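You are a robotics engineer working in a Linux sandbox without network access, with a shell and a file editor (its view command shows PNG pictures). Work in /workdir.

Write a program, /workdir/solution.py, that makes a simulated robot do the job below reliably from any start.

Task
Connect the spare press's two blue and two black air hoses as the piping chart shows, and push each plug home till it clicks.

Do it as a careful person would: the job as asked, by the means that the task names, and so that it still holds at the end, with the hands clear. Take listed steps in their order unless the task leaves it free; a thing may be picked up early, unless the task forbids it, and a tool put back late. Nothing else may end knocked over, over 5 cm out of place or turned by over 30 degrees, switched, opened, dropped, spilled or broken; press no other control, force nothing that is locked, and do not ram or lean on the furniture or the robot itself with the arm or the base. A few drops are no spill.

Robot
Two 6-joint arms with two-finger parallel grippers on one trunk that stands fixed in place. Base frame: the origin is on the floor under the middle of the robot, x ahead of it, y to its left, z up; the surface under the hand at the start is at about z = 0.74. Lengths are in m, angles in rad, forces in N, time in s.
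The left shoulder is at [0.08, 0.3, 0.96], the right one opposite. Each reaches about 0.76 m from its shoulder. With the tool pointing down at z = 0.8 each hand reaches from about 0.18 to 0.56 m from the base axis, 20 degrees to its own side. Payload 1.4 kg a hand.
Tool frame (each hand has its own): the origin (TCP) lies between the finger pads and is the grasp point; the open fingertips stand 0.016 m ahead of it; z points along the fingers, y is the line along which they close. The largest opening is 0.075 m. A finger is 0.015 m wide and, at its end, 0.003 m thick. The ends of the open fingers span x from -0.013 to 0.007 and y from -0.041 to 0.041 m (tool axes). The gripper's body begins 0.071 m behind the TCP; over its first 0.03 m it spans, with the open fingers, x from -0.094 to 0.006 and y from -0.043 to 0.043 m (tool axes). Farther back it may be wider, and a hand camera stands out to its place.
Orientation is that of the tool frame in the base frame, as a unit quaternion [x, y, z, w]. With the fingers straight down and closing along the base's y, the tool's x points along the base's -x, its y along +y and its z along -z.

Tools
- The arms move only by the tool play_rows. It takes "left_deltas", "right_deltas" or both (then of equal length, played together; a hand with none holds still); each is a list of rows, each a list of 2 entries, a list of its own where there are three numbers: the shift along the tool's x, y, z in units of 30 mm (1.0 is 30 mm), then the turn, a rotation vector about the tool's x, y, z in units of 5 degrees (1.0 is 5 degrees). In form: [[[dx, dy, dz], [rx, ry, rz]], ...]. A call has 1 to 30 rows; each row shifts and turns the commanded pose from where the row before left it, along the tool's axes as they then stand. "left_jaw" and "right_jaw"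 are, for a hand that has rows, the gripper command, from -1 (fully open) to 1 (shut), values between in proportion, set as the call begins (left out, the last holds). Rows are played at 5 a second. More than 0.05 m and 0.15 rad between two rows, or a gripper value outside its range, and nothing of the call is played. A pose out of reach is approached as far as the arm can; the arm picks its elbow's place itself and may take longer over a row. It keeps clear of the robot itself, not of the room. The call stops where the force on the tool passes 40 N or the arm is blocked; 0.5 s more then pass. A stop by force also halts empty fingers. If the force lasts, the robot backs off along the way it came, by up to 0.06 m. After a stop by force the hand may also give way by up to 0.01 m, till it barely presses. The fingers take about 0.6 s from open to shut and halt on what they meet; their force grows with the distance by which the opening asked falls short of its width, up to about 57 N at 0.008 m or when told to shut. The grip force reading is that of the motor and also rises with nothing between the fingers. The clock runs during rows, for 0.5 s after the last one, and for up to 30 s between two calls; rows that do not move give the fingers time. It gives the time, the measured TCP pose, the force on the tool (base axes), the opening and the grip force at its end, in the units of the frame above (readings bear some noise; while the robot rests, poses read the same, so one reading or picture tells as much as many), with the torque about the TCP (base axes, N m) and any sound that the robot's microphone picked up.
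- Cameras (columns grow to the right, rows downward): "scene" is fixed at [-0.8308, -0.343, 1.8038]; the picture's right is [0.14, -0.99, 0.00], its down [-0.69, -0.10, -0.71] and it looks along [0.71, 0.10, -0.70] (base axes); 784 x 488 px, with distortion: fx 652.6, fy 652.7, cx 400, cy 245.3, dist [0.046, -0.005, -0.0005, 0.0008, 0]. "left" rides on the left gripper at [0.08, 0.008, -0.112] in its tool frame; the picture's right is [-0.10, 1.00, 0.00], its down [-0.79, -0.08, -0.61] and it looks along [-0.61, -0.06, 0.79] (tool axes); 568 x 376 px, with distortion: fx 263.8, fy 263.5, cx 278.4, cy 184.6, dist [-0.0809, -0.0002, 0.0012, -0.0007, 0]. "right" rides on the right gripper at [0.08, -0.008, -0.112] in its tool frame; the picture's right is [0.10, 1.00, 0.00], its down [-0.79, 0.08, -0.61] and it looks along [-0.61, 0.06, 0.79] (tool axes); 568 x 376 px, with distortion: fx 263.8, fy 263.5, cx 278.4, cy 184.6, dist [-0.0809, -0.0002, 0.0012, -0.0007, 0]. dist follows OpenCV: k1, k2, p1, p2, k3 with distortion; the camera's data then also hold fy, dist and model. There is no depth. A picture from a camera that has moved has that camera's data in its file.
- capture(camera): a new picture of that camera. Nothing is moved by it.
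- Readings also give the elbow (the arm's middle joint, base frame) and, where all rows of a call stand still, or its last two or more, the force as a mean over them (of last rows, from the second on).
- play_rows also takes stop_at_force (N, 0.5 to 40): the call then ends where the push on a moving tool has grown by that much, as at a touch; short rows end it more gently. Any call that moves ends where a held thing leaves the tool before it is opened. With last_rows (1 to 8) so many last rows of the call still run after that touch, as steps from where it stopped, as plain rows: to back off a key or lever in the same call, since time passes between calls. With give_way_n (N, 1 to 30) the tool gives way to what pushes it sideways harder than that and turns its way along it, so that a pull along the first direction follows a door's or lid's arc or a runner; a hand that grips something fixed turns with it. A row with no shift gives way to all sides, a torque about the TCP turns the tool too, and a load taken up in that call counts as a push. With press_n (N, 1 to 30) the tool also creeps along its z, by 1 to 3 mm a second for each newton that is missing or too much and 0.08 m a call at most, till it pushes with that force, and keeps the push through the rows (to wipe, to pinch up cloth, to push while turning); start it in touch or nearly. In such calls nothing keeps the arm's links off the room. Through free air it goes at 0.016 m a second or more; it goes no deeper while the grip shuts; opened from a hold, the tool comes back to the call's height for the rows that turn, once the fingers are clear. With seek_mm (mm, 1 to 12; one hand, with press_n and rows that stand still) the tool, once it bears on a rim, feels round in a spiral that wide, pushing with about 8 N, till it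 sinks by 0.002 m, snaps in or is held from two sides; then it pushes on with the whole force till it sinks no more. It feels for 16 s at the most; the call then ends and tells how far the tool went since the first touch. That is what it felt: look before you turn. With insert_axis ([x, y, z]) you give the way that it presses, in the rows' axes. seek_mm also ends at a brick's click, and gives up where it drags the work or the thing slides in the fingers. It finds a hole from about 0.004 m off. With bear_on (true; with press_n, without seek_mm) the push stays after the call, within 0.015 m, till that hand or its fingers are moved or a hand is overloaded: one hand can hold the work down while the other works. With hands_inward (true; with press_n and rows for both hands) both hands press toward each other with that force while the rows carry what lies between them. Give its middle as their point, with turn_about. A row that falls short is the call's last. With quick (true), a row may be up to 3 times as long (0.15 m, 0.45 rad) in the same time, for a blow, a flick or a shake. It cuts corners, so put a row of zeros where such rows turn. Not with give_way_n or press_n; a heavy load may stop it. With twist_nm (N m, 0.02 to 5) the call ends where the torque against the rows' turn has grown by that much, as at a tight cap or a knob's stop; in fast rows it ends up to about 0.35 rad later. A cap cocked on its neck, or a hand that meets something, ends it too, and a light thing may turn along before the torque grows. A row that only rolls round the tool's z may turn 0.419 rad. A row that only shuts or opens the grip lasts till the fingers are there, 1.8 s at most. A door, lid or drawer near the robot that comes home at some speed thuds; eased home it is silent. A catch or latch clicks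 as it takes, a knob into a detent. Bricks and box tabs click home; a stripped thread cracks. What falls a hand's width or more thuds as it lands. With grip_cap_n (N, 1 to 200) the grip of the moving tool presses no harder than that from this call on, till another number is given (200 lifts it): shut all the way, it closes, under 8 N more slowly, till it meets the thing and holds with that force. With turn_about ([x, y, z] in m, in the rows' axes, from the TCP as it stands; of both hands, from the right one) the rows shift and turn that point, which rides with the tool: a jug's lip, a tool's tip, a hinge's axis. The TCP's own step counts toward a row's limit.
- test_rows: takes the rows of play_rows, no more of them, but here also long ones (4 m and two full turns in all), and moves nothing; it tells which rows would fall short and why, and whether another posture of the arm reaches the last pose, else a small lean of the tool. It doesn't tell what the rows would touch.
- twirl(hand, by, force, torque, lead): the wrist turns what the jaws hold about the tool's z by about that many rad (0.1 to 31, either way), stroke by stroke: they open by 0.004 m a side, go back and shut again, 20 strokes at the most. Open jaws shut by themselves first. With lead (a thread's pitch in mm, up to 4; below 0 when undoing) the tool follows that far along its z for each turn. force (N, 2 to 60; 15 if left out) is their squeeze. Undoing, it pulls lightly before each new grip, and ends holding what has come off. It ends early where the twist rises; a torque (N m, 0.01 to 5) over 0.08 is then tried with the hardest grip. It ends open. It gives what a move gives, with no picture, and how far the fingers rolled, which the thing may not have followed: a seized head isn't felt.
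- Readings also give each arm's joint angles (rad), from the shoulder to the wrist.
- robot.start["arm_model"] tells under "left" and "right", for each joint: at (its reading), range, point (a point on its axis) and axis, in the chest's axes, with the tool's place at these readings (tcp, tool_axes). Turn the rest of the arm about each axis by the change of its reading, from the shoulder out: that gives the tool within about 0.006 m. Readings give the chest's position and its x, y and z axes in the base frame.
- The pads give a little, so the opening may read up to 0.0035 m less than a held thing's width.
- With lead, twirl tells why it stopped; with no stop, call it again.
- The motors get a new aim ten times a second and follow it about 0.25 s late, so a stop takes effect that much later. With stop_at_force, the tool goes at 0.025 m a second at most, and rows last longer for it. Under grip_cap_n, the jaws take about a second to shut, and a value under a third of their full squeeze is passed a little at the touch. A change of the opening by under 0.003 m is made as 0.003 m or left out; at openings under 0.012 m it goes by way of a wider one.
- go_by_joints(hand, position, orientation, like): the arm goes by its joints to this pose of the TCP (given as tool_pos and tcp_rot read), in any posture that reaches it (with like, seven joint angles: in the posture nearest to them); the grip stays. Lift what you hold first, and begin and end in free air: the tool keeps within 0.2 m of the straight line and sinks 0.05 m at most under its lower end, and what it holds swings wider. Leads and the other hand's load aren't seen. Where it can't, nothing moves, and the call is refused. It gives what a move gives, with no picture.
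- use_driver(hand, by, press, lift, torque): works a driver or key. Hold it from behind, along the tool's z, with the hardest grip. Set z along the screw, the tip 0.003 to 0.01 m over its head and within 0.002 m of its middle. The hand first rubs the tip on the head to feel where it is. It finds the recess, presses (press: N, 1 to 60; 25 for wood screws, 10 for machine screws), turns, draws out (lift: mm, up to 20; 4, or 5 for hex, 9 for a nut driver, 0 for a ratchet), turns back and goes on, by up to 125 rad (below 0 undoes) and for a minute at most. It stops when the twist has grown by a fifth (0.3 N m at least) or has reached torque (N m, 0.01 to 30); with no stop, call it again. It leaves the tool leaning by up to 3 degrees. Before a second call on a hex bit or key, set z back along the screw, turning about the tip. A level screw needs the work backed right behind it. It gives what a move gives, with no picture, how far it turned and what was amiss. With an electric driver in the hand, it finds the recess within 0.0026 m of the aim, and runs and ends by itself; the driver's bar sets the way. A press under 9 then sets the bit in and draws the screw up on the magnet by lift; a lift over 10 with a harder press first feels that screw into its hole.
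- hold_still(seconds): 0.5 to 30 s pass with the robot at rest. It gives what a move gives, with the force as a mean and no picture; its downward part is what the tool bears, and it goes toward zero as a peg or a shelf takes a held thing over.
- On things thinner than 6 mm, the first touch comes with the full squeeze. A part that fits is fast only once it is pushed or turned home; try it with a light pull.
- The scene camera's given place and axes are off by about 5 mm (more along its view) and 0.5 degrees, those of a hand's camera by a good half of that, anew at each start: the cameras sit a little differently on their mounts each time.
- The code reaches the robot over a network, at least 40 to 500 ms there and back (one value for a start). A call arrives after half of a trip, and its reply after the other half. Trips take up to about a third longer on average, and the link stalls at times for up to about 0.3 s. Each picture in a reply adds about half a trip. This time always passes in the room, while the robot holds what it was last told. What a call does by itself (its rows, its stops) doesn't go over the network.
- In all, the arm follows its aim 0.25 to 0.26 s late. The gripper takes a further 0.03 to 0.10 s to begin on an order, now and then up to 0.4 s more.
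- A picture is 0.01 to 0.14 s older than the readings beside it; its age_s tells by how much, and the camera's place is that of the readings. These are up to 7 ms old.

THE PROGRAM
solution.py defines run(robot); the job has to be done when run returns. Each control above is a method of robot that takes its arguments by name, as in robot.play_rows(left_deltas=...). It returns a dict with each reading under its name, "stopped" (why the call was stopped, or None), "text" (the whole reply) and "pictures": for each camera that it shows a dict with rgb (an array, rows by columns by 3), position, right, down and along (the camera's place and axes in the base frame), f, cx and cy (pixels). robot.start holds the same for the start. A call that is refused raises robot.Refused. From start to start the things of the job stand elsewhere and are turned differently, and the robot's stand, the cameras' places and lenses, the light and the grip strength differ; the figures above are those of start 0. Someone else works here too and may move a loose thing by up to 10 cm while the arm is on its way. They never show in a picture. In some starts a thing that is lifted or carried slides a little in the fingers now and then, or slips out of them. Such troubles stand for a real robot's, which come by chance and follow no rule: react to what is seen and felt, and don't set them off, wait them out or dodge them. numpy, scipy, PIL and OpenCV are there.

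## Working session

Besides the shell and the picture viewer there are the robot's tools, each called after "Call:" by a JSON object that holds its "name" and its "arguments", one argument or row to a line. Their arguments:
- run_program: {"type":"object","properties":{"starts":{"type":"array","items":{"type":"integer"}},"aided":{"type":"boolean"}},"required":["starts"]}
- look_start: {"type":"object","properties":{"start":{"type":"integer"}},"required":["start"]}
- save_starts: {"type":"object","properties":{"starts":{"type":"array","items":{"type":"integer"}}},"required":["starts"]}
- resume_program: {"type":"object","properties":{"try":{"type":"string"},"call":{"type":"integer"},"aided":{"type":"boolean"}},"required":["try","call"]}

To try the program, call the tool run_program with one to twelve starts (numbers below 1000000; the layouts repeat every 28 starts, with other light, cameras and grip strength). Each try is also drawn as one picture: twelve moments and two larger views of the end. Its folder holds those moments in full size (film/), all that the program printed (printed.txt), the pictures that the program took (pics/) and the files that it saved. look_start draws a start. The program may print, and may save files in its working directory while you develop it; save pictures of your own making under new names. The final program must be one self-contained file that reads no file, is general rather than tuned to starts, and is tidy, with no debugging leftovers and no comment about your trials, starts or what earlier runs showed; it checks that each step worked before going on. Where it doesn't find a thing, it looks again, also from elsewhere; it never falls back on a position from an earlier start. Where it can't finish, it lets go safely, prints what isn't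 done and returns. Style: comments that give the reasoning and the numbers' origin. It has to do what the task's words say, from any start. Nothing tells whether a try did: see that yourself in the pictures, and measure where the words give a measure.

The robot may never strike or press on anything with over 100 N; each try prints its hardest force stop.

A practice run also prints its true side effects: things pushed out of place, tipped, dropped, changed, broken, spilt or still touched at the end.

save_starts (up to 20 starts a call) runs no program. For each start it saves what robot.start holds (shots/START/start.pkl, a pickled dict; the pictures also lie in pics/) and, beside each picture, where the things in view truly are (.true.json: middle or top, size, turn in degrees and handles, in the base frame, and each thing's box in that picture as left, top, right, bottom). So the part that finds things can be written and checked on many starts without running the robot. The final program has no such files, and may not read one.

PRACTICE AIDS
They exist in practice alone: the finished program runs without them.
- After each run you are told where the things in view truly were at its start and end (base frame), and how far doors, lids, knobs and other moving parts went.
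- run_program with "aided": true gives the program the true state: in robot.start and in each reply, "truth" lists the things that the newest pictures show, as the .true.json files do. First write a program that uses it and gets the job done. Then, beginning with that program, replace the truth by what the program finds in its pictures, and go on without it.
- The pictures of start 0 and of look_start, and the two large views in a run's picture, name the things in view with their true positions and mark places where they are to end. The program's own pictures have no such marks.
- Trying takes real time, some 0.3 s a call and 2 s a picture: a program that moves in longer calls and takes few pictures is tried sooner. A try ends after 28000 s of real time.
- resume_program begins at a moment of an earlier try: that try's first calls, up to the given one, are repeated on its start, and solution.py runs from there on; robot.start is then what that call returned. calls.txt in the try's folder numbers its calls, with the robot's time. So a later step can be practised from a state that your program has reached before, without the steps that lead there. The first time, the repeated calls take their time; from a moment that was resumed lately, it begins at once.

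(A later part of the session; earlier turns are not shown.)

```bash
cd /workdir && cat src/65_hands.py
```

```text
# ---------------------------------------------------------------- handling a plug

HIGH_Z, LOW_Z = 1.03, 0.84  # at the first a hose held at its waist hangs clear of the table, at the second it trails on it
ROCKING = np.array([0, 1, 2, 3, 2, 1, 0, -1, -2, -3, -2, -1, 0]) / 3  # up and down once, in 2.6 s
LOOKS_FARTHER = 2.3 * MM  # than it is: light and blur make a held plug look thin


class Handling:
    """One hand's dealings with one plug."""

    def __init__(self, bench, grip):
        self.bench, self.grip, self.colour = bench, grip, grip.plug.colour
        self.arm = bench.use(grip.hand)
        self.marks = None  # how the held plug showed when it was taken
        self.seen = np.eye(4)  # the press as the last picture had it, relative to the running estimate
        self.blind = False  # whether the platform hides the port

    def sight(self, known, within):
        """Looks for the plug again. Returns it with its frame fitted finely, and whether it showed."""
        shot = self.bench.look(self.arm)
        close = [plug for plug in self.bench.loose if plug.colour == self.colour and plug.pose[:3, 0] @ known.pose[:3, 0] > 0.7
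                 and np.linalg.norm(plug.place - known.place) < within and plug.shot is shot]
        if not close and behind_platform(known.pose, shot.pose):
            return known, True
        plug = min(close, key=lambda plug: np.linalg.norm(plug.place - known.place), default=known)
        pose, found = fit_plug(shot, self.colour, shot.pose, plug.pose, LYING, (4, 3, 2, 1.5) if close else (9, 6, 4, 3, 2, 1.5))
        if found > 0.4:
            plug.pose = pose
        return plug, bool(close) or found > 0.4

    def touch_down(self, goal):
        """Lowers the hand in small steps till it no longer follows. Returns whether it has met something."""
        arm = self.arm
        for height in np.arange(4, -22, -3.5) * MM:
            for down in (0, 2.5, 5):  # friction alone may hold it up against a few newtons
                before = arm.pose[2, 3]
                arm.follow([shifted(goal, height * UP)], 0.012, free=False, down=down)
                if before - arm.pose[2, 3] > (1.2 + 0.3 * bool(down)) * MM or arm.pose[2, 3] < goal[2, 3] + height + 2.5 * MM:
                    break
            else:
                arm.follow([shifted(goal, (height + MM) * UP)], 0.012, free=False)
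                return True
        return False

    def take(self, to_seat=False):
        bench, arm, grip = self.bench, self.arm, self.grip
        plug = grip.plug
        bench.travel(arm, shifted(grip.frame(plug.pose), HOVER * UP), 0.03)
        plug, showed = self.sight(plug, 0.035)
        if not showed:
            raise Setback('the plug is not where it was')
        grip.plug = plug
        opening, aside = plug.faces[0] - plug.faces[1], np.mean(plug.faces)
        goal = grip.frame(plug.pose, aside)
        if bench.clearance(arm.hand, goal[None], opening)[0] < MM:
            raise Setback('there is no room for the hand')
        arm.follow([shifted(goal, 0.045 * UP), shifted(goal, 0.024 * UP)], 0.015, opening)
        plug, _ = self.sight(plug, 0.015)
        for attempt in range(4):
            if attempt:
                arm.follow([shifted(arm.pose, 0.016 * UP)], 0.012)
            goal = grip.frame(plug.pose, aside)
            arm.settle(shifted(goal, 0.016 * UP), 1.2 * MM)
            arm.follow([shifted(goal, 0.008 * UP)], 0.012, free=False)
            if not self.touch_down(goal):
                raise Setback('the fingers find no table')
            if bench.room(arm.pose[:3, 3] - 0.01 * UP) > 0.012:
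                bench.touched_table(arm, grip.plug.crowding < 0.25)
            plug, _ = self.sight(plug, 0.015)
            if to_seat:  # an arched hose lifts the plug's tail, and the hand has no room to make up for that at the port
                for grip.tilt in np.clip(np.arcsin(plug.pose[2, 0]), -12 * DEG - grip.pitch, 0) * np.array([1, 0.5, 0]):
                    if bench.clearance(arm.hand, grip.frame(plug.pose, aside)[None], opening)[0] > 2 * MM:
                        break
            miss = untwist(inverse(arm.pose) @ grip.frame(plug.pose, aside))
            if abs(miss[3]) < 2.5 * MM and abs(miss[4]) < 4 * MM and abs(miss[2]) < 10 * DEG and abs(miss[1]) < 6 * DEG:
                break
        bench.forget_hose(self.colour, bench.trace(plug)[0])
        # The plug lies on what the fingertips rest on, which may be other hoses.
        ray = unit(plug.place - (arm.pose @ arm.mount)[:3, 3])
        guess = inverse(arm.pose) @ shifted(plug.pose, ray / ray[2] * (lowest_tip(arm.pose, arm.opening) - TABLE))
        arm.grip(SHUT)
        # The pads centre the plug and turn it along themselves.
        along = unit(guess[:3, 0] * [1, 0, 1])
        across = np.array([0, np.sign(guess[1, 1]), 0])
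        arm.held = frame(np.c_[along, across, np.cross(along, across)], guess[:3, 3] * [1, 0, 1])
        if not self.holds:
            raise Setback('the fingers hold no plug, or more than one')
        arm.follow([shifted(arm.pose, z * UP) for z in (0.015, 0.04)], 0.012)
        if behind_platform(arm.pose @ arm.held, arm.pose @ arm.mount):
            arm.follow([shifted(arm.pose, 0.04 * UP)], 0.012)
        shot = arm.look()  # out of the hand's deep shadow
        arm.held, found = fit_plug(shot, self.colour, arm.mount, arm.held, PINCHED)
        if found < 0.35:
            raise Setback('the plug does not show in the fingers')
        # Among other hoses it may have lain higher or lower than the fingertips told. Its size in the picture
        # tells its distance only roughly, but shows a gross error.
        by_size = fit_plug(shot, self.colour, arm.mount, arm.held, UNSURE)[0]
        farther = self.ray @ (by_size - arm.held)[:3, 3] - LOOKS_FARTHER
        if abs(farther) > (3.5 if grip.plug.crowding > 0.6 else 7) * MM:
            arm.held = shifted(arm.held, farther * self.ray)
        self.note_hold(shot)

    def pinch(self):
        """Takes the hose itself."""
        bench, arm, grip = self.bench, self.arm, self.grip
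        pose, offsets = grip.plug.pose, np.arange(-16, 17)
        bench.travel(arm, shifted(grip.frame(pose), HOVER * UP), 0.026)
        for height in (0.03, 0.012):
            shot = arm.look()
            across = apply(pose, patch(range(-20, 1, 4), offsets) - 3 * MM * UP)
            shown = sample(shot.maps[self.colour], shot.project(across)).reshape(-1, len(offsets)).mean(0)
            shown = ndimage.uniform_filter1d(shown, 5)
            if shown.max() < 0.25:
                raise Setback('the hose is not where it was')
            pose = pose @ frame(np.eye(3), (0, offsets[np.argmax(shown - 0.02 * np.abs(offsets))] * MM, 0))
            arm.settle(shifted(grip.frame(pose), height * UP), 2 * MM)
        self.touch_down(grip.frame(pose))
        arm.grip(SHUT)
        arm.held = usual_hold(grip.flip, grip.pitch)
        if not self.holds:
            raise Setback('the fingers hold no hose, or more than one')

    @property
    def holds(self):
        """Whether the fingers stand as far apart as one plug or one hose is thick, less what the pads give."""
        return 0.002 < self.arm.opening < 0.0085 if self.grip.plug.back else 0.0095 < self.arm.opening < 0.016

    @property
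    def ray(self):
        """From the camera toward the held plug, in tool axes."""
        return unit((self.arm.held - self.arm.mount)[:3, 3])

    @property
    def tip(self):
        return apply(self.arm.held, (TIP, 0, 0))

    @property
    def covers_nose(self):
        """Whether the fingers would meet the fitting, which reaches 3.7 mm above the axis where they lie."""
        edge = apply(inverse(self.arm.held), FINGER[:4, [2, 1, 0]] * [1, 0, 1])
        return np.interp(3.7 * MM, edge[:, 2], edge[:, 0]) > TIP - HOME - 0.5 * MM

    def note_hold(self, shot):
        self.marks = landmarks(shot, self.colour, inverse(self.arm.held) @ self.arm.mount)

    def check_hold(self, shot):
        """Allows for it if the plug has slid in the fingers.

        What lies behind it may mimic one of its edges, so the collar and both flanks have to agree.
        """
        arm = self.arm
        if not self.holds:
            raise Setback('the plug has slipped out')
        if not behind_platform(arm.pose @ arm.held, arm.pose @ arm.mount):
            ahead, *wider = landmarks(shot, self.colour, inverse(arm.held) @ arm.mount) - self.marks
            if abs(ahead) > 1.2 and (-np.sign(ahead) * np.array(wider) > 0.4).all():
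                along = unit(np.cross(np.cross(self.ray, arm.held[:3, 0]), self.ray))
                arm.held = shifted(arm.held, along * ahead / shot.focal[1] * np.linalg.norm((arm.held - arm.mount)[:3, 3]))

    def release(self):
        arm = self.arm
        arm.relax()
        arm.grip(max(arm.opening, 0.012) + 0.011)
        arm.held = None
        arm.follow([shifted(arm.pose, z * UP) for z in (0.01, 0.025, 0.05)], 0.015, free=False)

    def lay(self, spot, high=True):
        """Lays the hose down with what is held at that frame, drawing it in so that the rest trails behind."""
        bench, arm = self.bench, self.arm
        goal, side = self.grip.frame(spot), self.grip.plug.side
        if side:  # the other leg touches down first, and would lie crossed under this one if the hand came straight in
            slope = np.array([(0.15, side * SPREAD, 0.24), (0.14, side * SPREAD, 0.18), (0.08, side * SPREAD / 3, 0.1), (0.02, 0, 0.03)])
        else:
            slope = np.array([(-0.1, 0, 0.17), (-0.09, 0, 0.09), (-0.06, 0, 0.04), (-0.02, 0, 0.02)])
        runs = shifted(goal, slope @ spin(2, heading_of(spot[:3, 0])).T)
        for _ in range(5):  # a shorter run, where the hand has no room for all of it
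            tight = bench.clearance(arm.hand, runs, 0.014) < 0.012
            runs[:, :2, 3] += 0.4 * tight.any() * (goal[:2, 3] - runs[:, :2, 3])
        bench.travel(arm, runs[0], None, HIGH_Z if high else LOW_Z, 0.03 if high and not side else 0.11, 0.03)
        if not self.holds:
            raise Setback('the plug has slipped out')
        arm.follow([*runs[1:], shifted(goal, 0.01 * UP)], 0.015)
        self.touch_down(goal)
        self.release()

    def drag(self, spot):
        """Draws a pinched hose, whose other end is seated, to that frame on a low and straight way, or till it is taut."""
        arm = self.arm
        for pose in drag_way(arm.pose, self.grip.frame(spot)):
            arm.follow([pose], 0.012, free=False)
            if np.linalg.norm((pose - arm.pose)[:3, 3]) > 0.025:  # about 4 N
                break
        arm.relax()
        self.touch_down(shifted(arm.pose, (self.grip.frame(spot) - arm.pose)[2, 3] * UP))
        self.release()

    def draw_out(self, start, length):
        """Takes the plug to that frame, pulls it that far straight on with as much force as it takes, and lets go."""
        arm, way, force = self.arm, start[:3, 0], 4
        line = shifted(self.grip.frame(start), 0.025 * UP)
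        arm.follow([between(arm.pose, line, share) for share in (0.3, 0.6, 1)], 0.015, free=False)
        last = 0
        for _ in range(40):
            stopped = arm.push(line, self.tip, force * way)
            now = way @ (apply(arm.pose, self.tip) - apply(line, self.tip))
            if now > length or force > 23 or stopped or not self.holds:
                break
            force, last = max(force + 2 - 0.2 * (now - last) / MM, 4), now
        arm.relax()
        self.touch_down(shifted(line, now * way - 0.025 * UP))
        self.release()

    def depth(self, port, free=True, search=False):
        """The held plug's tip relative to the port's mouth, and the press's frame.

        That is the one of a new picture, or, where the platform hides too much, of the last that showed it.
        """
        bench, arm = self.bench, self.arm
        self.blind = behind_platform(bench.press @ port_frame(port, 0), arm.pose @ arm.mount)
        if search or not self.blind:
            shot = bench.look(arm, search)
            if free:  # at the port, its ring spoils the plug's outline
                self.check_hold(shot)
            if shot.view is not None:
                self.seen = inverse(bench.press) @ arm.pose @ arm.mount @ inverse(shot.view)
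            elif search or behind_platform(bench.press @ port_frame('4' if PORT_U[port] > 0 else '1', 0), shot.pose):
                self.blind = True
            else:
                raise Setback('the press is not where it was')
        press = bench.press @ self.seen
        return apply(inverse(press) @ arm.pose, self.tip) - mouth(port), press

    def line_at(self, port, press):
        """The tool's frame with the tip in the port's mouth, and the way in."""
        return press @ port_frame(port, 0) @ inverse(self.arm.held), press[:3, 1]

    def line_up(self, port, offset):
        """Brings the tip before the port by sight. Returns the tool's frame for the first touch, and the way in."""
        arm = self.arm
        for depth, within in ((-0.005, 1.5 * MM), (-0.004, 0.7 * MM), (-0.003, 0.7 * MM), (-0.003, 1 * MM)):
            tip, press = self.depth(port, depth == -0.005)
            line, way = self.line_at(port, shifted(press, press[:3, :3] @ offset))
            if np.hypot(*(tip - offset)[::2]) < within and tip[1] > -0.0065 and depth > -0.005:
                break
            if self.covers_nose or self.bench.clearance(arm.hand, line[None], 0.014, port)[0] < -5 * MM:
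                raise Setback('the plug sits badly in the fingers')
            arm.settle(shifted(line, depth * way), 0.5 * MM, self.tip, 3)
        return line, way

    def feed(self, line, way):
        """Moves along the line till the plug meets something. Returns how far its tip then is beside the line.

        A push through free air would swing the tip upward.
        """
        arm = self.arm
        for depth in np.arange(-1, 14, 2) * MM:
            goal = shifted(line, depth * way)
            arm.follow([goal], 0.012, free=False)
            miss = apply(goal, self.tip) - apply(arm.pose, self.tip)
            if way @ miss > 2.8 * MM or np.linalg.norm(np.cross(way, miss)) > 3 * MM:
                break
        return np.linalg.norm(np.cross(way, miss))

    def rocking(self, port, angle):
        """Nods up and down by that angle, as far as the hand has room."""
        arm, nods = self.arm, ROCKING * angle
        room = self.bench.clearance(arm.hand, nodded(arm.pose, self.tip, self.bench.press[:3, 1], nods), 0.014, port)
        return nods[room > min(room[0], 0) - 2 * MM]

    def press_home(self, port, snaps, height):
        """Pushes ever harder till the plug snaps in. height is that of its tip while it is straight in the bore.

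        A straight plug takes 16 to 18 N, and one cocked by 4 degrees more than the press stands at its ends.
        Its tilt is not known that well, so it is rocked up and down through the straight.
        """
        arm, force, lift, slides = self.arm, 15.0, -0.8, 0
        tip, press = self.depth(port, False)
        for angle in np.array([4.5, 4.5, 6, 7.5, 9, 9]) * DEG:
            if slides == 2 or abs(tip[0]) > 7 * MM or abs(tip[2]) > 10 * MM:
                return
            # A hand that sinks or rides up cocks the plug in the fingers, so that is countered.
            lift = np.clip(lift - 0.6 * (tip[2] - height) / MM, -4, 3)
            (line, way), start = self.line_at(port, shifted(press, height * UP)), apply(arm.pose, self.tip)
            arm.push(line, self.tip, force * way + lift * UP, self.rocking(port, angle))
            slid = way @ (apply(arm.pose, self.tip) - start) - (arm.snaps > snaps) * HOME / 2
            if slid > 5 * MM:
                self.bench.press_slid(PORT_U[port], slid)
            if arm.snaps > snaps:
                return
            before, (tip, press) = apply(press, mouth(port)), self.depth(port, False)
            moved = way @ (apply(press, mouth(port)) - before) > 4 * MM
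            force, slides = force + 1.15 * (not moved), slides + moved

    def before_port(self, port, press, height):
        """The tool's frame with the tip that high above the port and 12 mm before it, or as far as there is room."""
        gaps = np.arange(12 * MM, 4.5 * MM - height / 2, -MM)
        poses = shifted(press @ port_frame(port, -gaps) @ inverse(self.arm.held), height * UP)
        return poses[self.bench.clearance(self.arm.hand, poses, 0.014, port).clip(max=0.009).argmax()]

    def approach(self, port):
        """Brings the plug down in front of the port, looking on the way."""
        bench, arm = self.bench, self.arm
        for _ in range(3):
            bench.travel(arm, self.before_port(port, bench.press, 0.05), None, LOW_Z, 0.11, 0.025)
            _, press = self.depth(port, search=True)
            if arm.shot.view is not None and np.linalg.norm((self.before_port(port, press, 0.05) - arm.pose)[:3, 3]) < 0.025:
                break
        else:
            raise Setback('the port is not where it was')
        for height in (0.025, 0.0):
            arm.follow([self.before_port(port, press, z) for z in (height + 0.012, height)], 0.012)
            if height:
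                _, press = self.depth(port)

    def seat(self, port):
        bench, arm = self.bench, self.arm
        self.approach(port)
        snaps = arm.snaps
        for offset in np.array([(0, 0, 0), (0, 0, 0), (0, 0, -2.5), (0, 0, 2.5), (2, 0, 0), (-2, 0, 0)]) * MM:
            line, way = self.line_up(port, offset)
            tips, entered = [], False
            try:
                if self.feed(line, way) < 3 * MM:
                    entered = True
                    for force, nods in ((4, (0,)), (11, self.rocking(port, 2.5 * DEG))):
                        arm.push(line, self.tip, force * way, nods)
                        tips.append(self.depth(port, False)[0])
                    # In the bore it gains 1.6 to 4 mm between these pushes, on the rim 0.6 mm at most.
                    # The joints' readings add what the arm bends.
                    entered = tips[1][1] - tips[0][1] > (3 if self.blind else 1.3) * MM
                if entered:
                    self.press_home(port, snaps, np.clip(tips[0][2], -1.5 * MM, 1.5 * MM))
            except Setback as why:
                print(why)
            if arm.snaps > snaps:
                bench.plugged.add(port)
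                self.release()
                return
            arm.relax()
            for _ in range(1 + entered):
                arm.follow([shifted(arm.pose, -0.007 * way)], 0.012, free=False)
            if entered:
                break  # the plug has turned in the fingers, so it is gripped anew
            if tips:  # it stood on the port's rim, which tells how far from the camera the tip really is
                ray = unit(self.tip - arm.mount[:3, 3])
                arm.held = shifted(arm.held, ray * np.clip(-tips[0][1] / (way @ arm.pose[:3, :3] @ ray), -0.01, 0.01))
                if not behind_platform(arm.pose @ arm.held, arm.pose @ arm.mount):
                    self.note_hold(arm.look())
        raise Setback(f'the plug does not go into port {port}')

    def give_up(self, anchor):
        """After a setback: lays down a plug that is still held, where it can be taken again, and lifts the hand."""
        bench, arm, grip = self.bench, self.arm, self.grip
        arm.relax()
        if arm.held is not None and self.holds and arm.pose[2, 3] > TABLE + 0.03:
            spots = Spots(bench, anchor)
            cost = spots.cost + spots.reach(grip.hand, grip.flip, grip.pitch, 15 * DEG)
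            cost = cost + 6 * np.linalg.norm(spots.frames[:, :3, 3] - grip.plug.place, axis=1)
            cost = cost + np.abs(wrap(heading_of(spots.frames[:, :3, 0]) - heading_of(grip.plug.pose[:3, 0])))
            for spot in spots.frames[np.argsort(cost)[[0, 10, 40]]]:
                try:
                    return self.lay(spot, False)
                except Setback:
                    if not self.holds:
                        break
        if arm.held is not None or arm.pose[2, 3] < TRAVEL_Z:
            self.release()
```

```bash
cd /workdir && cat src/50_bench.py
```

```text
# ---------------------------------------------------------------- what stands where

SHOULDERS = np.array([[(0.06 - x, y - half, 0), (0.06 + x, y + half, top)] for y in (-0.3, 0.3)
                      for x, half, top in ((0.046, 0.048, 1.1), (0.03, 0.1, 0.885))])  # as test_rows has them
POSTS = np.array([[(-0.06, -0.06, 0), (0.06, 0.06, 2.0)], *SHOULDERS])  # these can't be passed overhead
# The chart stands somewhere within these, in the press's frame. It leans back at 54 degrees.
CHART_BOXES = np.array([[(-0.27, 0.07 + 0.72 * rise, 0), (0.27, 0.45, rise)] for rise in np.arange(0.015, 0.28, 0.025)])
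CELL, CORNER, CELLS = 2.5 * MM, np.array([-0.6, -1.1]), (640, 880)
GRID = np.dstack([*np.moveaxis(CORNER + CELL * np.moveaxis(np.indices(CELLS), 0, -1), -1, 0), np.full(CELLS, LYING_Z)])
TRAVEL_Z = 0.85  # the fingertips then pass over seated plugs and all of the press but its knob


def cells_of(X):
    i = np.clip((X[..., :2] - CORNER) / CELL + 0.5, 0, np.array(CELLS) - 1).astype(int)
    return i[..., 0], i[..., 1]


def behind_platform(plug, camera):
    """Whether the platform hides part of a plug at that frame from the camera, or nearly so."""
    return hidden_by(PLATFORM[None], apply(plug, patch((-16, 8), (-8, 8))), camera[:3, 3], 8 * MM).any()


def lowest_tip(pose, opening):
    """How high the lowest corner of the fingertips is."""
    return apply(pose, [(x, s * opening / 2, FINGERTIP) for x in (-0.007, FINGER_BACK) for s in (-1, 1)])[:, 2].min()


def hand_points(hand, poses, opening):
    """Points on the underside of the hand and its camera at these frames."""
    z = np.r_[16:-45:-6, -53, -62] * MM
    thick, far = (np.interp(-z, -FINGER[:, 0], FINGER[:, i]) for i in (1, 2))
    far = np.minimum(far, -0.0185 + 0.95 * z)  # the slanting edge as it collides is straight
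    points = [np.c_[FINGER_BACK + (far - FINGER_BACK) * k, s * (opening / 2 + thick * (1 - 0.7 * k)), z]
              for s in (-1, 1) for k in (0, 0.5, 1)]
    points.append([(x, y, -0.071) for x in np.linspace(-0.094, 0.006, 5) for y in (-0.05, -0.025, 0, 0.025, 0.05)])
    ball = unit([(x, y, z) for x in (-1, 0, 1) for y in (-1, 0, 1) for z in (0, 1) if x or y or z])
    points += [(0.084, 0, -0.117) + 0.022 * ball, [(0.03, 0, -0.11), (0.05, 0, -0.11)]]
    R, p = poses[..., :3, :3], poses[..., :3, 3]
    # A wrist motor sticks out on the side away from the shoulder.
    wrist = p - R @ WRIST_TO_TCP
    motor = wrist + 0.11 * level(heading_of(wrist - arm_base(hand))) - 0.04 * UP
    return np.concatenate([np.vstack(points) @ np.swapaxes(R, -1, -2) + p[..., None, :], motor[..., None, :]], -2)


def gaps_to(boxes, X):
    x, y, z = np.moveaxis(X.astype(np.float32), -1, 0)
    for low, high in np.float32(boxes):
        across, along = np.maximum(low[0] - x, x - high[0]), np.maximum(low[1] - y, y - high[1])
        yield np.hypot(across.clip(0), along.clip(0)) + np.maximum(across, along).clip(max=0), z - high[2]


def body_room(hand, q, opening):
    """How far the hand is from the robot's own body, which the robot judges by its readings."""
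    points = hand_points(hand, tool_frame(hand, q), opening)
    motor = np.linalg.norm(points - arm_base(hand), axis=-1) - 0.069  # the shoulder's
    return np.min([motor, *(np.maximum(*gap) for gap in gaps_to([PLATFORM, *POSTS], points))], axis=(0, -1))


class Bench:
    """Keeps the press's place and both arms' joint offsets up to date from the pictures (a Kalman filter),
    and knows how high things stand everywhere."""

    PRESS, ARM = slice(18, 21), {'left': slice(0, 9), 'right': slice(9, 18)}

    def __init__(self, robot):
        self.arms = {hand: Arm(robot, hand) for hand in SIDE}
        self.place = None  # x, y and yaw of the press
        unsure = np.r_[np.array([0.6, 0.9, 0.8, 3, 2, 3]) * DEG, np.array([3, 4, 2]) * MM]
        self.spread = np.diag(np.r_[unsure, unsure, 0.05, 0.05, 0.2] ** 2)
        self.plugged = set()
        self.chart = None  # the press's frame when it was found: the chart stands behind that
        self.loose, self.failed = [], []  # the plugs on the table, and the grips that have failed
        self.ground = {name: np.zeros(CELLS, np.float32) for name in ('seen', 'table', *COLOURS)}  # as last seen

    @property
    def press(self):
        return frame(spin(2, self.place[2]), (*self.place[:2], TABLE))

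    def expect(self, arm):
        """The camera's frame relative to the press, and how that changes with the unknowns."""
        def view(change):
            x, y, yaw = self.place + change[self.PRESS]
            camera = arm.pose_with(arm.error + change[self.ARM[arm.hand]]) @ arm.mount
            return inverse(frame(spin(2, yaw), (x, y, TABLE))) @ camera
        expected = view(np.zeros(21))
        return expected, np.array([untwist(inverse(expected) @ view(1e-5 * e)) for e in np.eye(21)]).T / 1e-5

    def learn(self, miss, H, noise):
        gain = self.spread @ H.T @ np.linalg.inv(H @ self.spread @ H.T + noise)
        change = gain @ miss
        self.spread -= gain @ H @ self.spread
        self.place = self.place + change[self.PRESS]
        for arm in self.arms.values():
            arm.error = arm.error + change[self.ARM[arm.hand]]

    def doubt_press(self, distance):
        self.spread[self.PRESS, self.PRESS] += np.diag([distance, distance, distance / 0.15]) ** 2

    def press_slid(self, u, distance):
        """Pushed near one end, the press turns about a point beyond its middle, as pictures of it show."""
        self.place = self.place + distance * np.r_[0.5 * self.press[:2, 1], np.sign(u) / 0.4]
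        self.doubt_press(0.003 + 0.3 * abs(distance))

    def doubt_arm(self, arm):
        """The offsets change a little with the posture."""
        own = self.ARM[arm.hand]
        self.spread[own, own] += np.diag(np.array([0.02, 0.06, 0.06, 0.15, 0.15, 0.1, 0, 0, 0]) * DEG) ** 2

    def observe(self, arm, shot, search=False):
        """Finds the press in the picture and learns from it. Returns the camera's frame relative to it, or None."""
        unmodelled, fit = spread_of(0.3 * DEG, 1.2 * MM), None
        if self.place is not None:
            expected, H = self.expect(arm)
            spread = H @ self.spread @ H.T + unmodelled
            fit = fit_press(shot, [expected], expected, 4 * spread, self.plugged)
            in_view = shot.shows(shot.project(PRESS_EDGES.point, expected)).mean()
            search |= in_view > 0.6 and not behind_platform(self.press, shot.pose) and np.linalg.norm(expected[:3, 3]) < 0.45
            if fit is None and in_view > 0.2:
                near = np.random.default_rng(0).multivariate_normal(np.zeros(6), 2 * spread + spread_of(DEG, 4 * MM), 1500)
                fit = fit_press(shot, climb(shot, expected @ twist(near), 30), expected, 25 * spread, self.plugged)
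        if fit is None and search:
            starts = search_press(shot)
            fit = fit_press(shot, starts, starts[0], spread_of(5 * DEG, 0.03), self.plugged, 60) if len(starts) else None
            if fit is not None:
                press = shot.pose @ inverse(fit[0])
                if press[2, 2] < np.cos(12 * DEG) or abs(press[2, 3] - TABLE) > 0.05:
                    return None
                self.place = np.r_[press[:2, 3], heading_of(press[:3, 0])]
                self.chart = self.press if self.chart is None else self.chart
                self.doubt_press(0.03)
        if fit is None:
            return None
        seen, noise = fit[0], np.linalg.inv(fit[1] + np.linalg.inv(spread_of(5 * DEG, 0.03))) + unmodelled
        expected, H = self.expect(arm)
        miss = untwist(inverse(expected) @ seen)
        if miss @ np.linalg.solve(H @ self.spread @ H.T + noise, miss) > 40:
            self.doubt_press(0.01)  # too far off for chance: it has been moved
        self.learn(miss, H, noise)
        shot.pose = arm.pose @ arm.mount
        return seen

    def touched_table(self, arm, surely):
        """Learns from fingertips that rest on the table; unless that is sure, they may rest on a hose."""
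        def height(change):
            return lowest_tip(arm.pose_with(arm.error + change[self.ARM[arm.hand]]), arm.opening)
        now = height(np.zeros(21))
        H = np.array([[(height(1e-5 * e) - now) / 1e-5 for e in np.eye(21)]])
        self.doubt_arm(arm)
        if now - TABLE < (9 if surely else 2) * MM + 2 * np.sqrt(H @ self.spread @ H.T):
            self.learn(np.array([TABLE - now]), H, np.eye(1) * (0.5 * MM) ** 2)

    def look(self, arm, search=False):
        shot = arm.look()
        shot.view = self.observe(arm, shot, search)
        if self.place is not None and arm.held is None:
            self.note_table(shot)
        return shot

    def in_sight(self, shot, X, pose=None):
        """Which points the picture shows, near enough and not behind the press or the platform."""
        pose = shot.pose if pose is None else pose
        eye, back = pose[:3, 3], inverse(self.press)
        seen = shot.shows(shot.project(X, pose)) & (np.linalg.norm(X - eye, axis=1) < min(0.52, 2.4 * (eye[2] - TABLE)))
        seen[seen] = ~hidden_by(PLATFORM[None], X[seen], eye, 4 * MM)
        seen[seen] = ~hidden_by(PRESS_BOXES[1:], apply(back, X[seen]), apply(back, eye), MM)
        return seen

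    def note_table(self, shot):
        """Enters what lies on the table in this picture, in place of what was known there."""
        low, high = (cells_of(shot.pose[:3, 3] + d) for d in (-0.42, 0.42))
        window = np.s_[low[0]:high[0], low[1]:high[1]]
        places = GRID[window]
        seen = self.in_sight(shot, places.reshape(-1, 3)).reshape(places.shape[:2])
        uv, ground = shot.project(places[seen]), {}
        for name in ('table', 'metal', *COLOURS):
            ground[name] = np.zeros(seen.shape, np.float32)
            ground[name][seen] = sample(shot.maps[name], uv)
        for name, known in self.ground.items():
            known[window][seen] = ground[name][seen] if name in ground else 1
        old = [plug for plug in self.loose if not self.in_sight(shot, apply(plug.pose, patch((-32, 0, 30), (-14, 14)))).all()
               and self.ground['table'][cells_of(apply(plug.pose, patch(range(-15, 11, 5), (-5, 0, 5))))].mean() < 0.85]
        # The platform's dark edge may look like a plug's collar.
        new = [plug for plug in spot_plugs(shot, places, ground)
               if not self.is_seated(shot, plug) and not behind_platform(plug.pose, shot.pose)]
        for plug in new:
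            same = [other for other in old if other.colour == plug.colour and np.linalg.norm(other.place - plug.place) < 0.03]
            if same:
                old.remove(min(same, key=lambda other: np.linalg.norm(other.place - plug.place)))
        known, self.loose = old + sorted(new, key=lambda plug: plug.score), []
        for colour in COLOURS:  # where there seem to be too many, the newest and clearest are believed
            self.loose += [plug for plug in reversed(known) if plug.colour == colour][:self.unplugged(colour)]

    def unplugged(self, colour):
        return sum(COLOUR_OF[port] == colour for port in PORT_U if port not in self.plugged)

    def trace(self, plug):
        """Follows the plug's hose over the map, as the best of many smooth paths along its colour.

        Returns the path, and the side of the plug to which the hose bends: 1 for its left, -1 for its right.
        """
        likely = blur(np.maximum(self.ground[plug.colour], 0.25 * (1 - self.ground['table'])), 0.8).clip(0, 0.5)
        paths, start = apply(plug.pose, [[(-TIP, 0, 0)]]), heading_of(-plug.pose[:3, 0])
        headings, scores, turns = np.array([start]), np.zeros(1), np.arange(-28, 29, 7) * DEG
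        for along in np.arange(0, HOSE_LENGTH, 0.008) / HOSE_LENGTH:
            parent, turn = np.repeat(np.arange(len(paths)), len(turns)), np.tile(turns, len(paths))
            headings = headings[parent] + turn
            ends = paths[parent, -1] + 0.008 * level(headings)
            stiffness = 0.3 if 0.35 < along < 0.65 else 3  # it bends mostly in the middle
            scores = scores[parent] + sample(likely, ((ends[:, :2] - CORNER) / CELL)[:, ::-1]) - stiffness * turn ** 2
            order = np.argsort(-scores)
            _, first = np.unique(np.c_[(*cells_of(ends), np.rint(headings / 0.25))][order], axis=0, return_index=True)
            keep = order[np.sort(first)[:600]]
            paths, headings, scores = np.concatenate([paths[parent[keep]], ends[keep, None]], 1), headings[keep], scores[keep]
        best = np.argmax(scores + 2 * np.any([np.linalg.norm(paths[:, -1] - other.place, axis=1) < 0.03 for other in self.loose
                                              if other.colour == plug.colour and other is not plug], axis=0))
        return paths[best], 1 if headings[best] < start else -1

    def stretches(self, colour, path, farthest):
        """Places at which a hose can be pinched, up to that far along the path from its plug."""
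        for i in range(round(farthest / 0.008), 4, -2):
            pose = frame(spin(2, heading_of(path[i - 2] - path[i + 2])), path[i])
            beside = apply(pose, patch(range(-24, 5, 4), (-17, -14, -11, -8, 8, 11, 14, 17)))
            if self.ground[colour][cells_of(path[i - 2:i + 3])].mean() > 0.2:
                yield Stretch(colour, pose, path, 0.008 * i, 4 * (1 - self.ground['table'][cells_of(beside)].mean()))

    def forget_hose(self, colour, path):
        """Takes the hose along this path off the map, as it is about to be moved."""
        gone = [other for other in self.loose if other.colour == colour
                and min(np.linalg.norm(apply(other.pose, (-TIP, 0, 0)) - path[0]) + 0.02, np.linalg.norm(other.place - path[-1])) < 0.03]
        self.loose = [other for other in self.loose if other not in gone]
        hose = np.zeros(CELLS, np.uint8)
        for X in (path, *(apply(other.pose, patch((-20, 20), (0,))) for other in gone)):
            cv2.polylines(hose, [np.c_[cells_of(X)][:, ::-1].astype(np.int32)], False, 1, 7)
        self.ground['table'][hose > 0], self.ground[colour][hose > 0] = 1, 0

    def failures(self, grip):
        """A cost for trying again where a grip has failed, most of all in the same way."""
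        return sum(1.5 + ((old.hand, old.flip) == (grip.hand, grip.flip)) + (old.pitch == grip.pitch) for old in self.failed
                   if np.linalg.norm(old.plug.place - grip.plug.place) < 0.015)

    def is_seated(self, shot, plug):
        """Whether what was taken for a plug on the table is one in a port, in the same line of sight."""
        eye = shot.pose[:3, 3]
        return any(np.linalg.norm(np.cross(apply(self.press, mouth(port) - [0, 0.01, 0]) - eye, unit(plug.place - eye))) < 0.012
                   for port in self.plugged)

    def gaps(self, X, port=None):
        """For each box that the hands must keep off: how far the points lie beside it, and how far above its top.

        The fitting of the port that is being worked on is left out.
        """
        yield from gaps_to([PLATFORM], X)
        if self.place is not None:
            fittings = [[mouth(other) - [RING, 0.04 * (other in self.plugged), PORT_Z], mouth(other) + [RING, 0.013, RING]]
                        for other in PORT_U if other != port]
            yield from gaps_to([*PRESS_BOXES, *fittings], apply(inverse(self.press), X))
            yield from gaps_to(CHART_BOXES, apply(inverse(self.chart), X))

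    def too_low(self, hand, poses, opening, margin):
        """By how much the hand at these frames has to rise to keep the margin; below 0 where it is clear."""
        return np.max([np.where(beside < margin, margin - above, -1).max(-1)
                       for beside, above in self.gaps(hand_points(hand, poses, opening))], axis=0)

    def room(self, X, port=None):
        """How far points are from the nearest fixture."""
        return np.min([np.maximum(*gap) for gap in self.gaps(X, port)], axis=0)

    def clearance(self, hand, poses, opening, port=None):
        """How far the hand at these frames is from the nearest fixture; -1 where the arm can't reach."""
        kept, q = np.full(poses.shape[:-2], -1.0), self.arms[hand].angles(poses)
        reached = joint_room(q) > 0.05
        kept[reached] = np.minimum(self.room(hand_points(hand, poses[reached], opening), port).min(-1),
                                   body_room(hand, q[reached], opening))
        return kept

    def route(self, arm, start, goal, opening, height, lane=None):
        """Frames round the shoulder from above the start to above the goal, at that height at least.

        With lane, they keep that far in front of the press's middle while they pass it, and go round
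        the platform rather than over it, where a carried hose would stay lying.
        """
        ends = np.array([polar(arm.hand, start), polar(arm.hand, goal)])
        way = np.linspace(*ends, int(np.abs((ends[1] - ends[0]) / [0.06, 0.02, 1, 0.12, 0.12, 0.12]).max()) + 3)
        if lane is not None:
            detours = np.arange(-0.3, 0.1, 0.005)
            tried = way[1:-1, None] + detours[:, None] * [0, 1, 0, 0, 0, 0]
            tried[..., 2] = np.maximum(tried[..., 2], height)
            poses = from_polar(arm.hand, tried)
            u, v, _ = np.moveaxis(apply(inverse(self.press), poses[..., :3, 3]), -1, 0)
            cost = (np.abs(detours) + 3 * (v + lane - 2 * (np.abs(u) - 0.24).clip(0)).clip(0) + 30 * (0.215 - tried[..., 1]).clip(0)
                    + 10 * self.too_low(arm.hand, poses, opening, 0.018).clip(0))
            way[1:-1, 1] += detours[cost.argmin(1)]
        floor = way[:, 2] + self.too_low(arm.hand, from_polar(arm.hand, way), opening, 0.02 if lane is None else 0.01)
        way[:, 2] = np.maximum(way[:, 2], ndimage.maximum_filter1d(np.maximum(floor, height), 7))
        for _ in range(25):  # up there the arm reaches less far, and the wrist bends down less
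            q = arm.angles(from_polar(arm.hand, way))
            way[:, 1] += 0.004 * (body_room(arm.hand, q, opening) < 0.004) - 0.01 * ~(q[:, 2] > JOINT_LOW[2] - 0.05)
            way[:, 4] += 2 * DEG * (q[:, 3] > JOINT_HIGH[3] - 0.06)
        return from_polar(arm.hand, way)

    def travel(self, arm, goal, opening=None, height=TRAVEL_Z, lane=None, step=0.04):
        """Takes the hand up, round its shoulder and down to the frame."""
        poses = self.route(arm, arm.pose, goal, max(arm.opening, opening or 0), height, lane)
        if poses[0, 2, 3] > arm.pose[2, 3] + 0.005:
            # It rises straight at first, since the fingers may stand between things.
            clear = shifted(arm.pose, min(poses[0, 2, 3] - arm.pose[2, 3], 0.11) * UP)
            rise = np.array([between(arm.pose, clear, 0.25), between(arm.pose, clear, 0.6), between(clear, poses[0], 0.5)])
            arm.follow([*rise[~np.isnan(arm.angles(rise)).any(1)], poses[0]])
        arm.follow(poses[1:], step, opening)
        if poses[-1, 2, 3] > goal[2, 3] + 0.005:
            arm.settle(poses[-1], 0.004, tries=1)
            arm.follow([between(poses[-1], goal, 0.5), goal], 0.015)
        self.doubt_arm(arm)

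    def park(self, arm):
        """Puts an arm out of the other's way, if it isn't."""
        if arm.pose[1, 3] * SIDE[arm.hand] < 0.26 or arm.pose[2, 3] < 0.93:
            self.travel(arm, from_polar(arm.hand, np.array([SIDE[arm.hand] * 15 * DEG, 0.23, 0.99, 0, 0, 0])))

    def use(self, hand):
        self.park(self.arms['left' if hand == 'right' else 'right'])
        return self.arms[hand]
```

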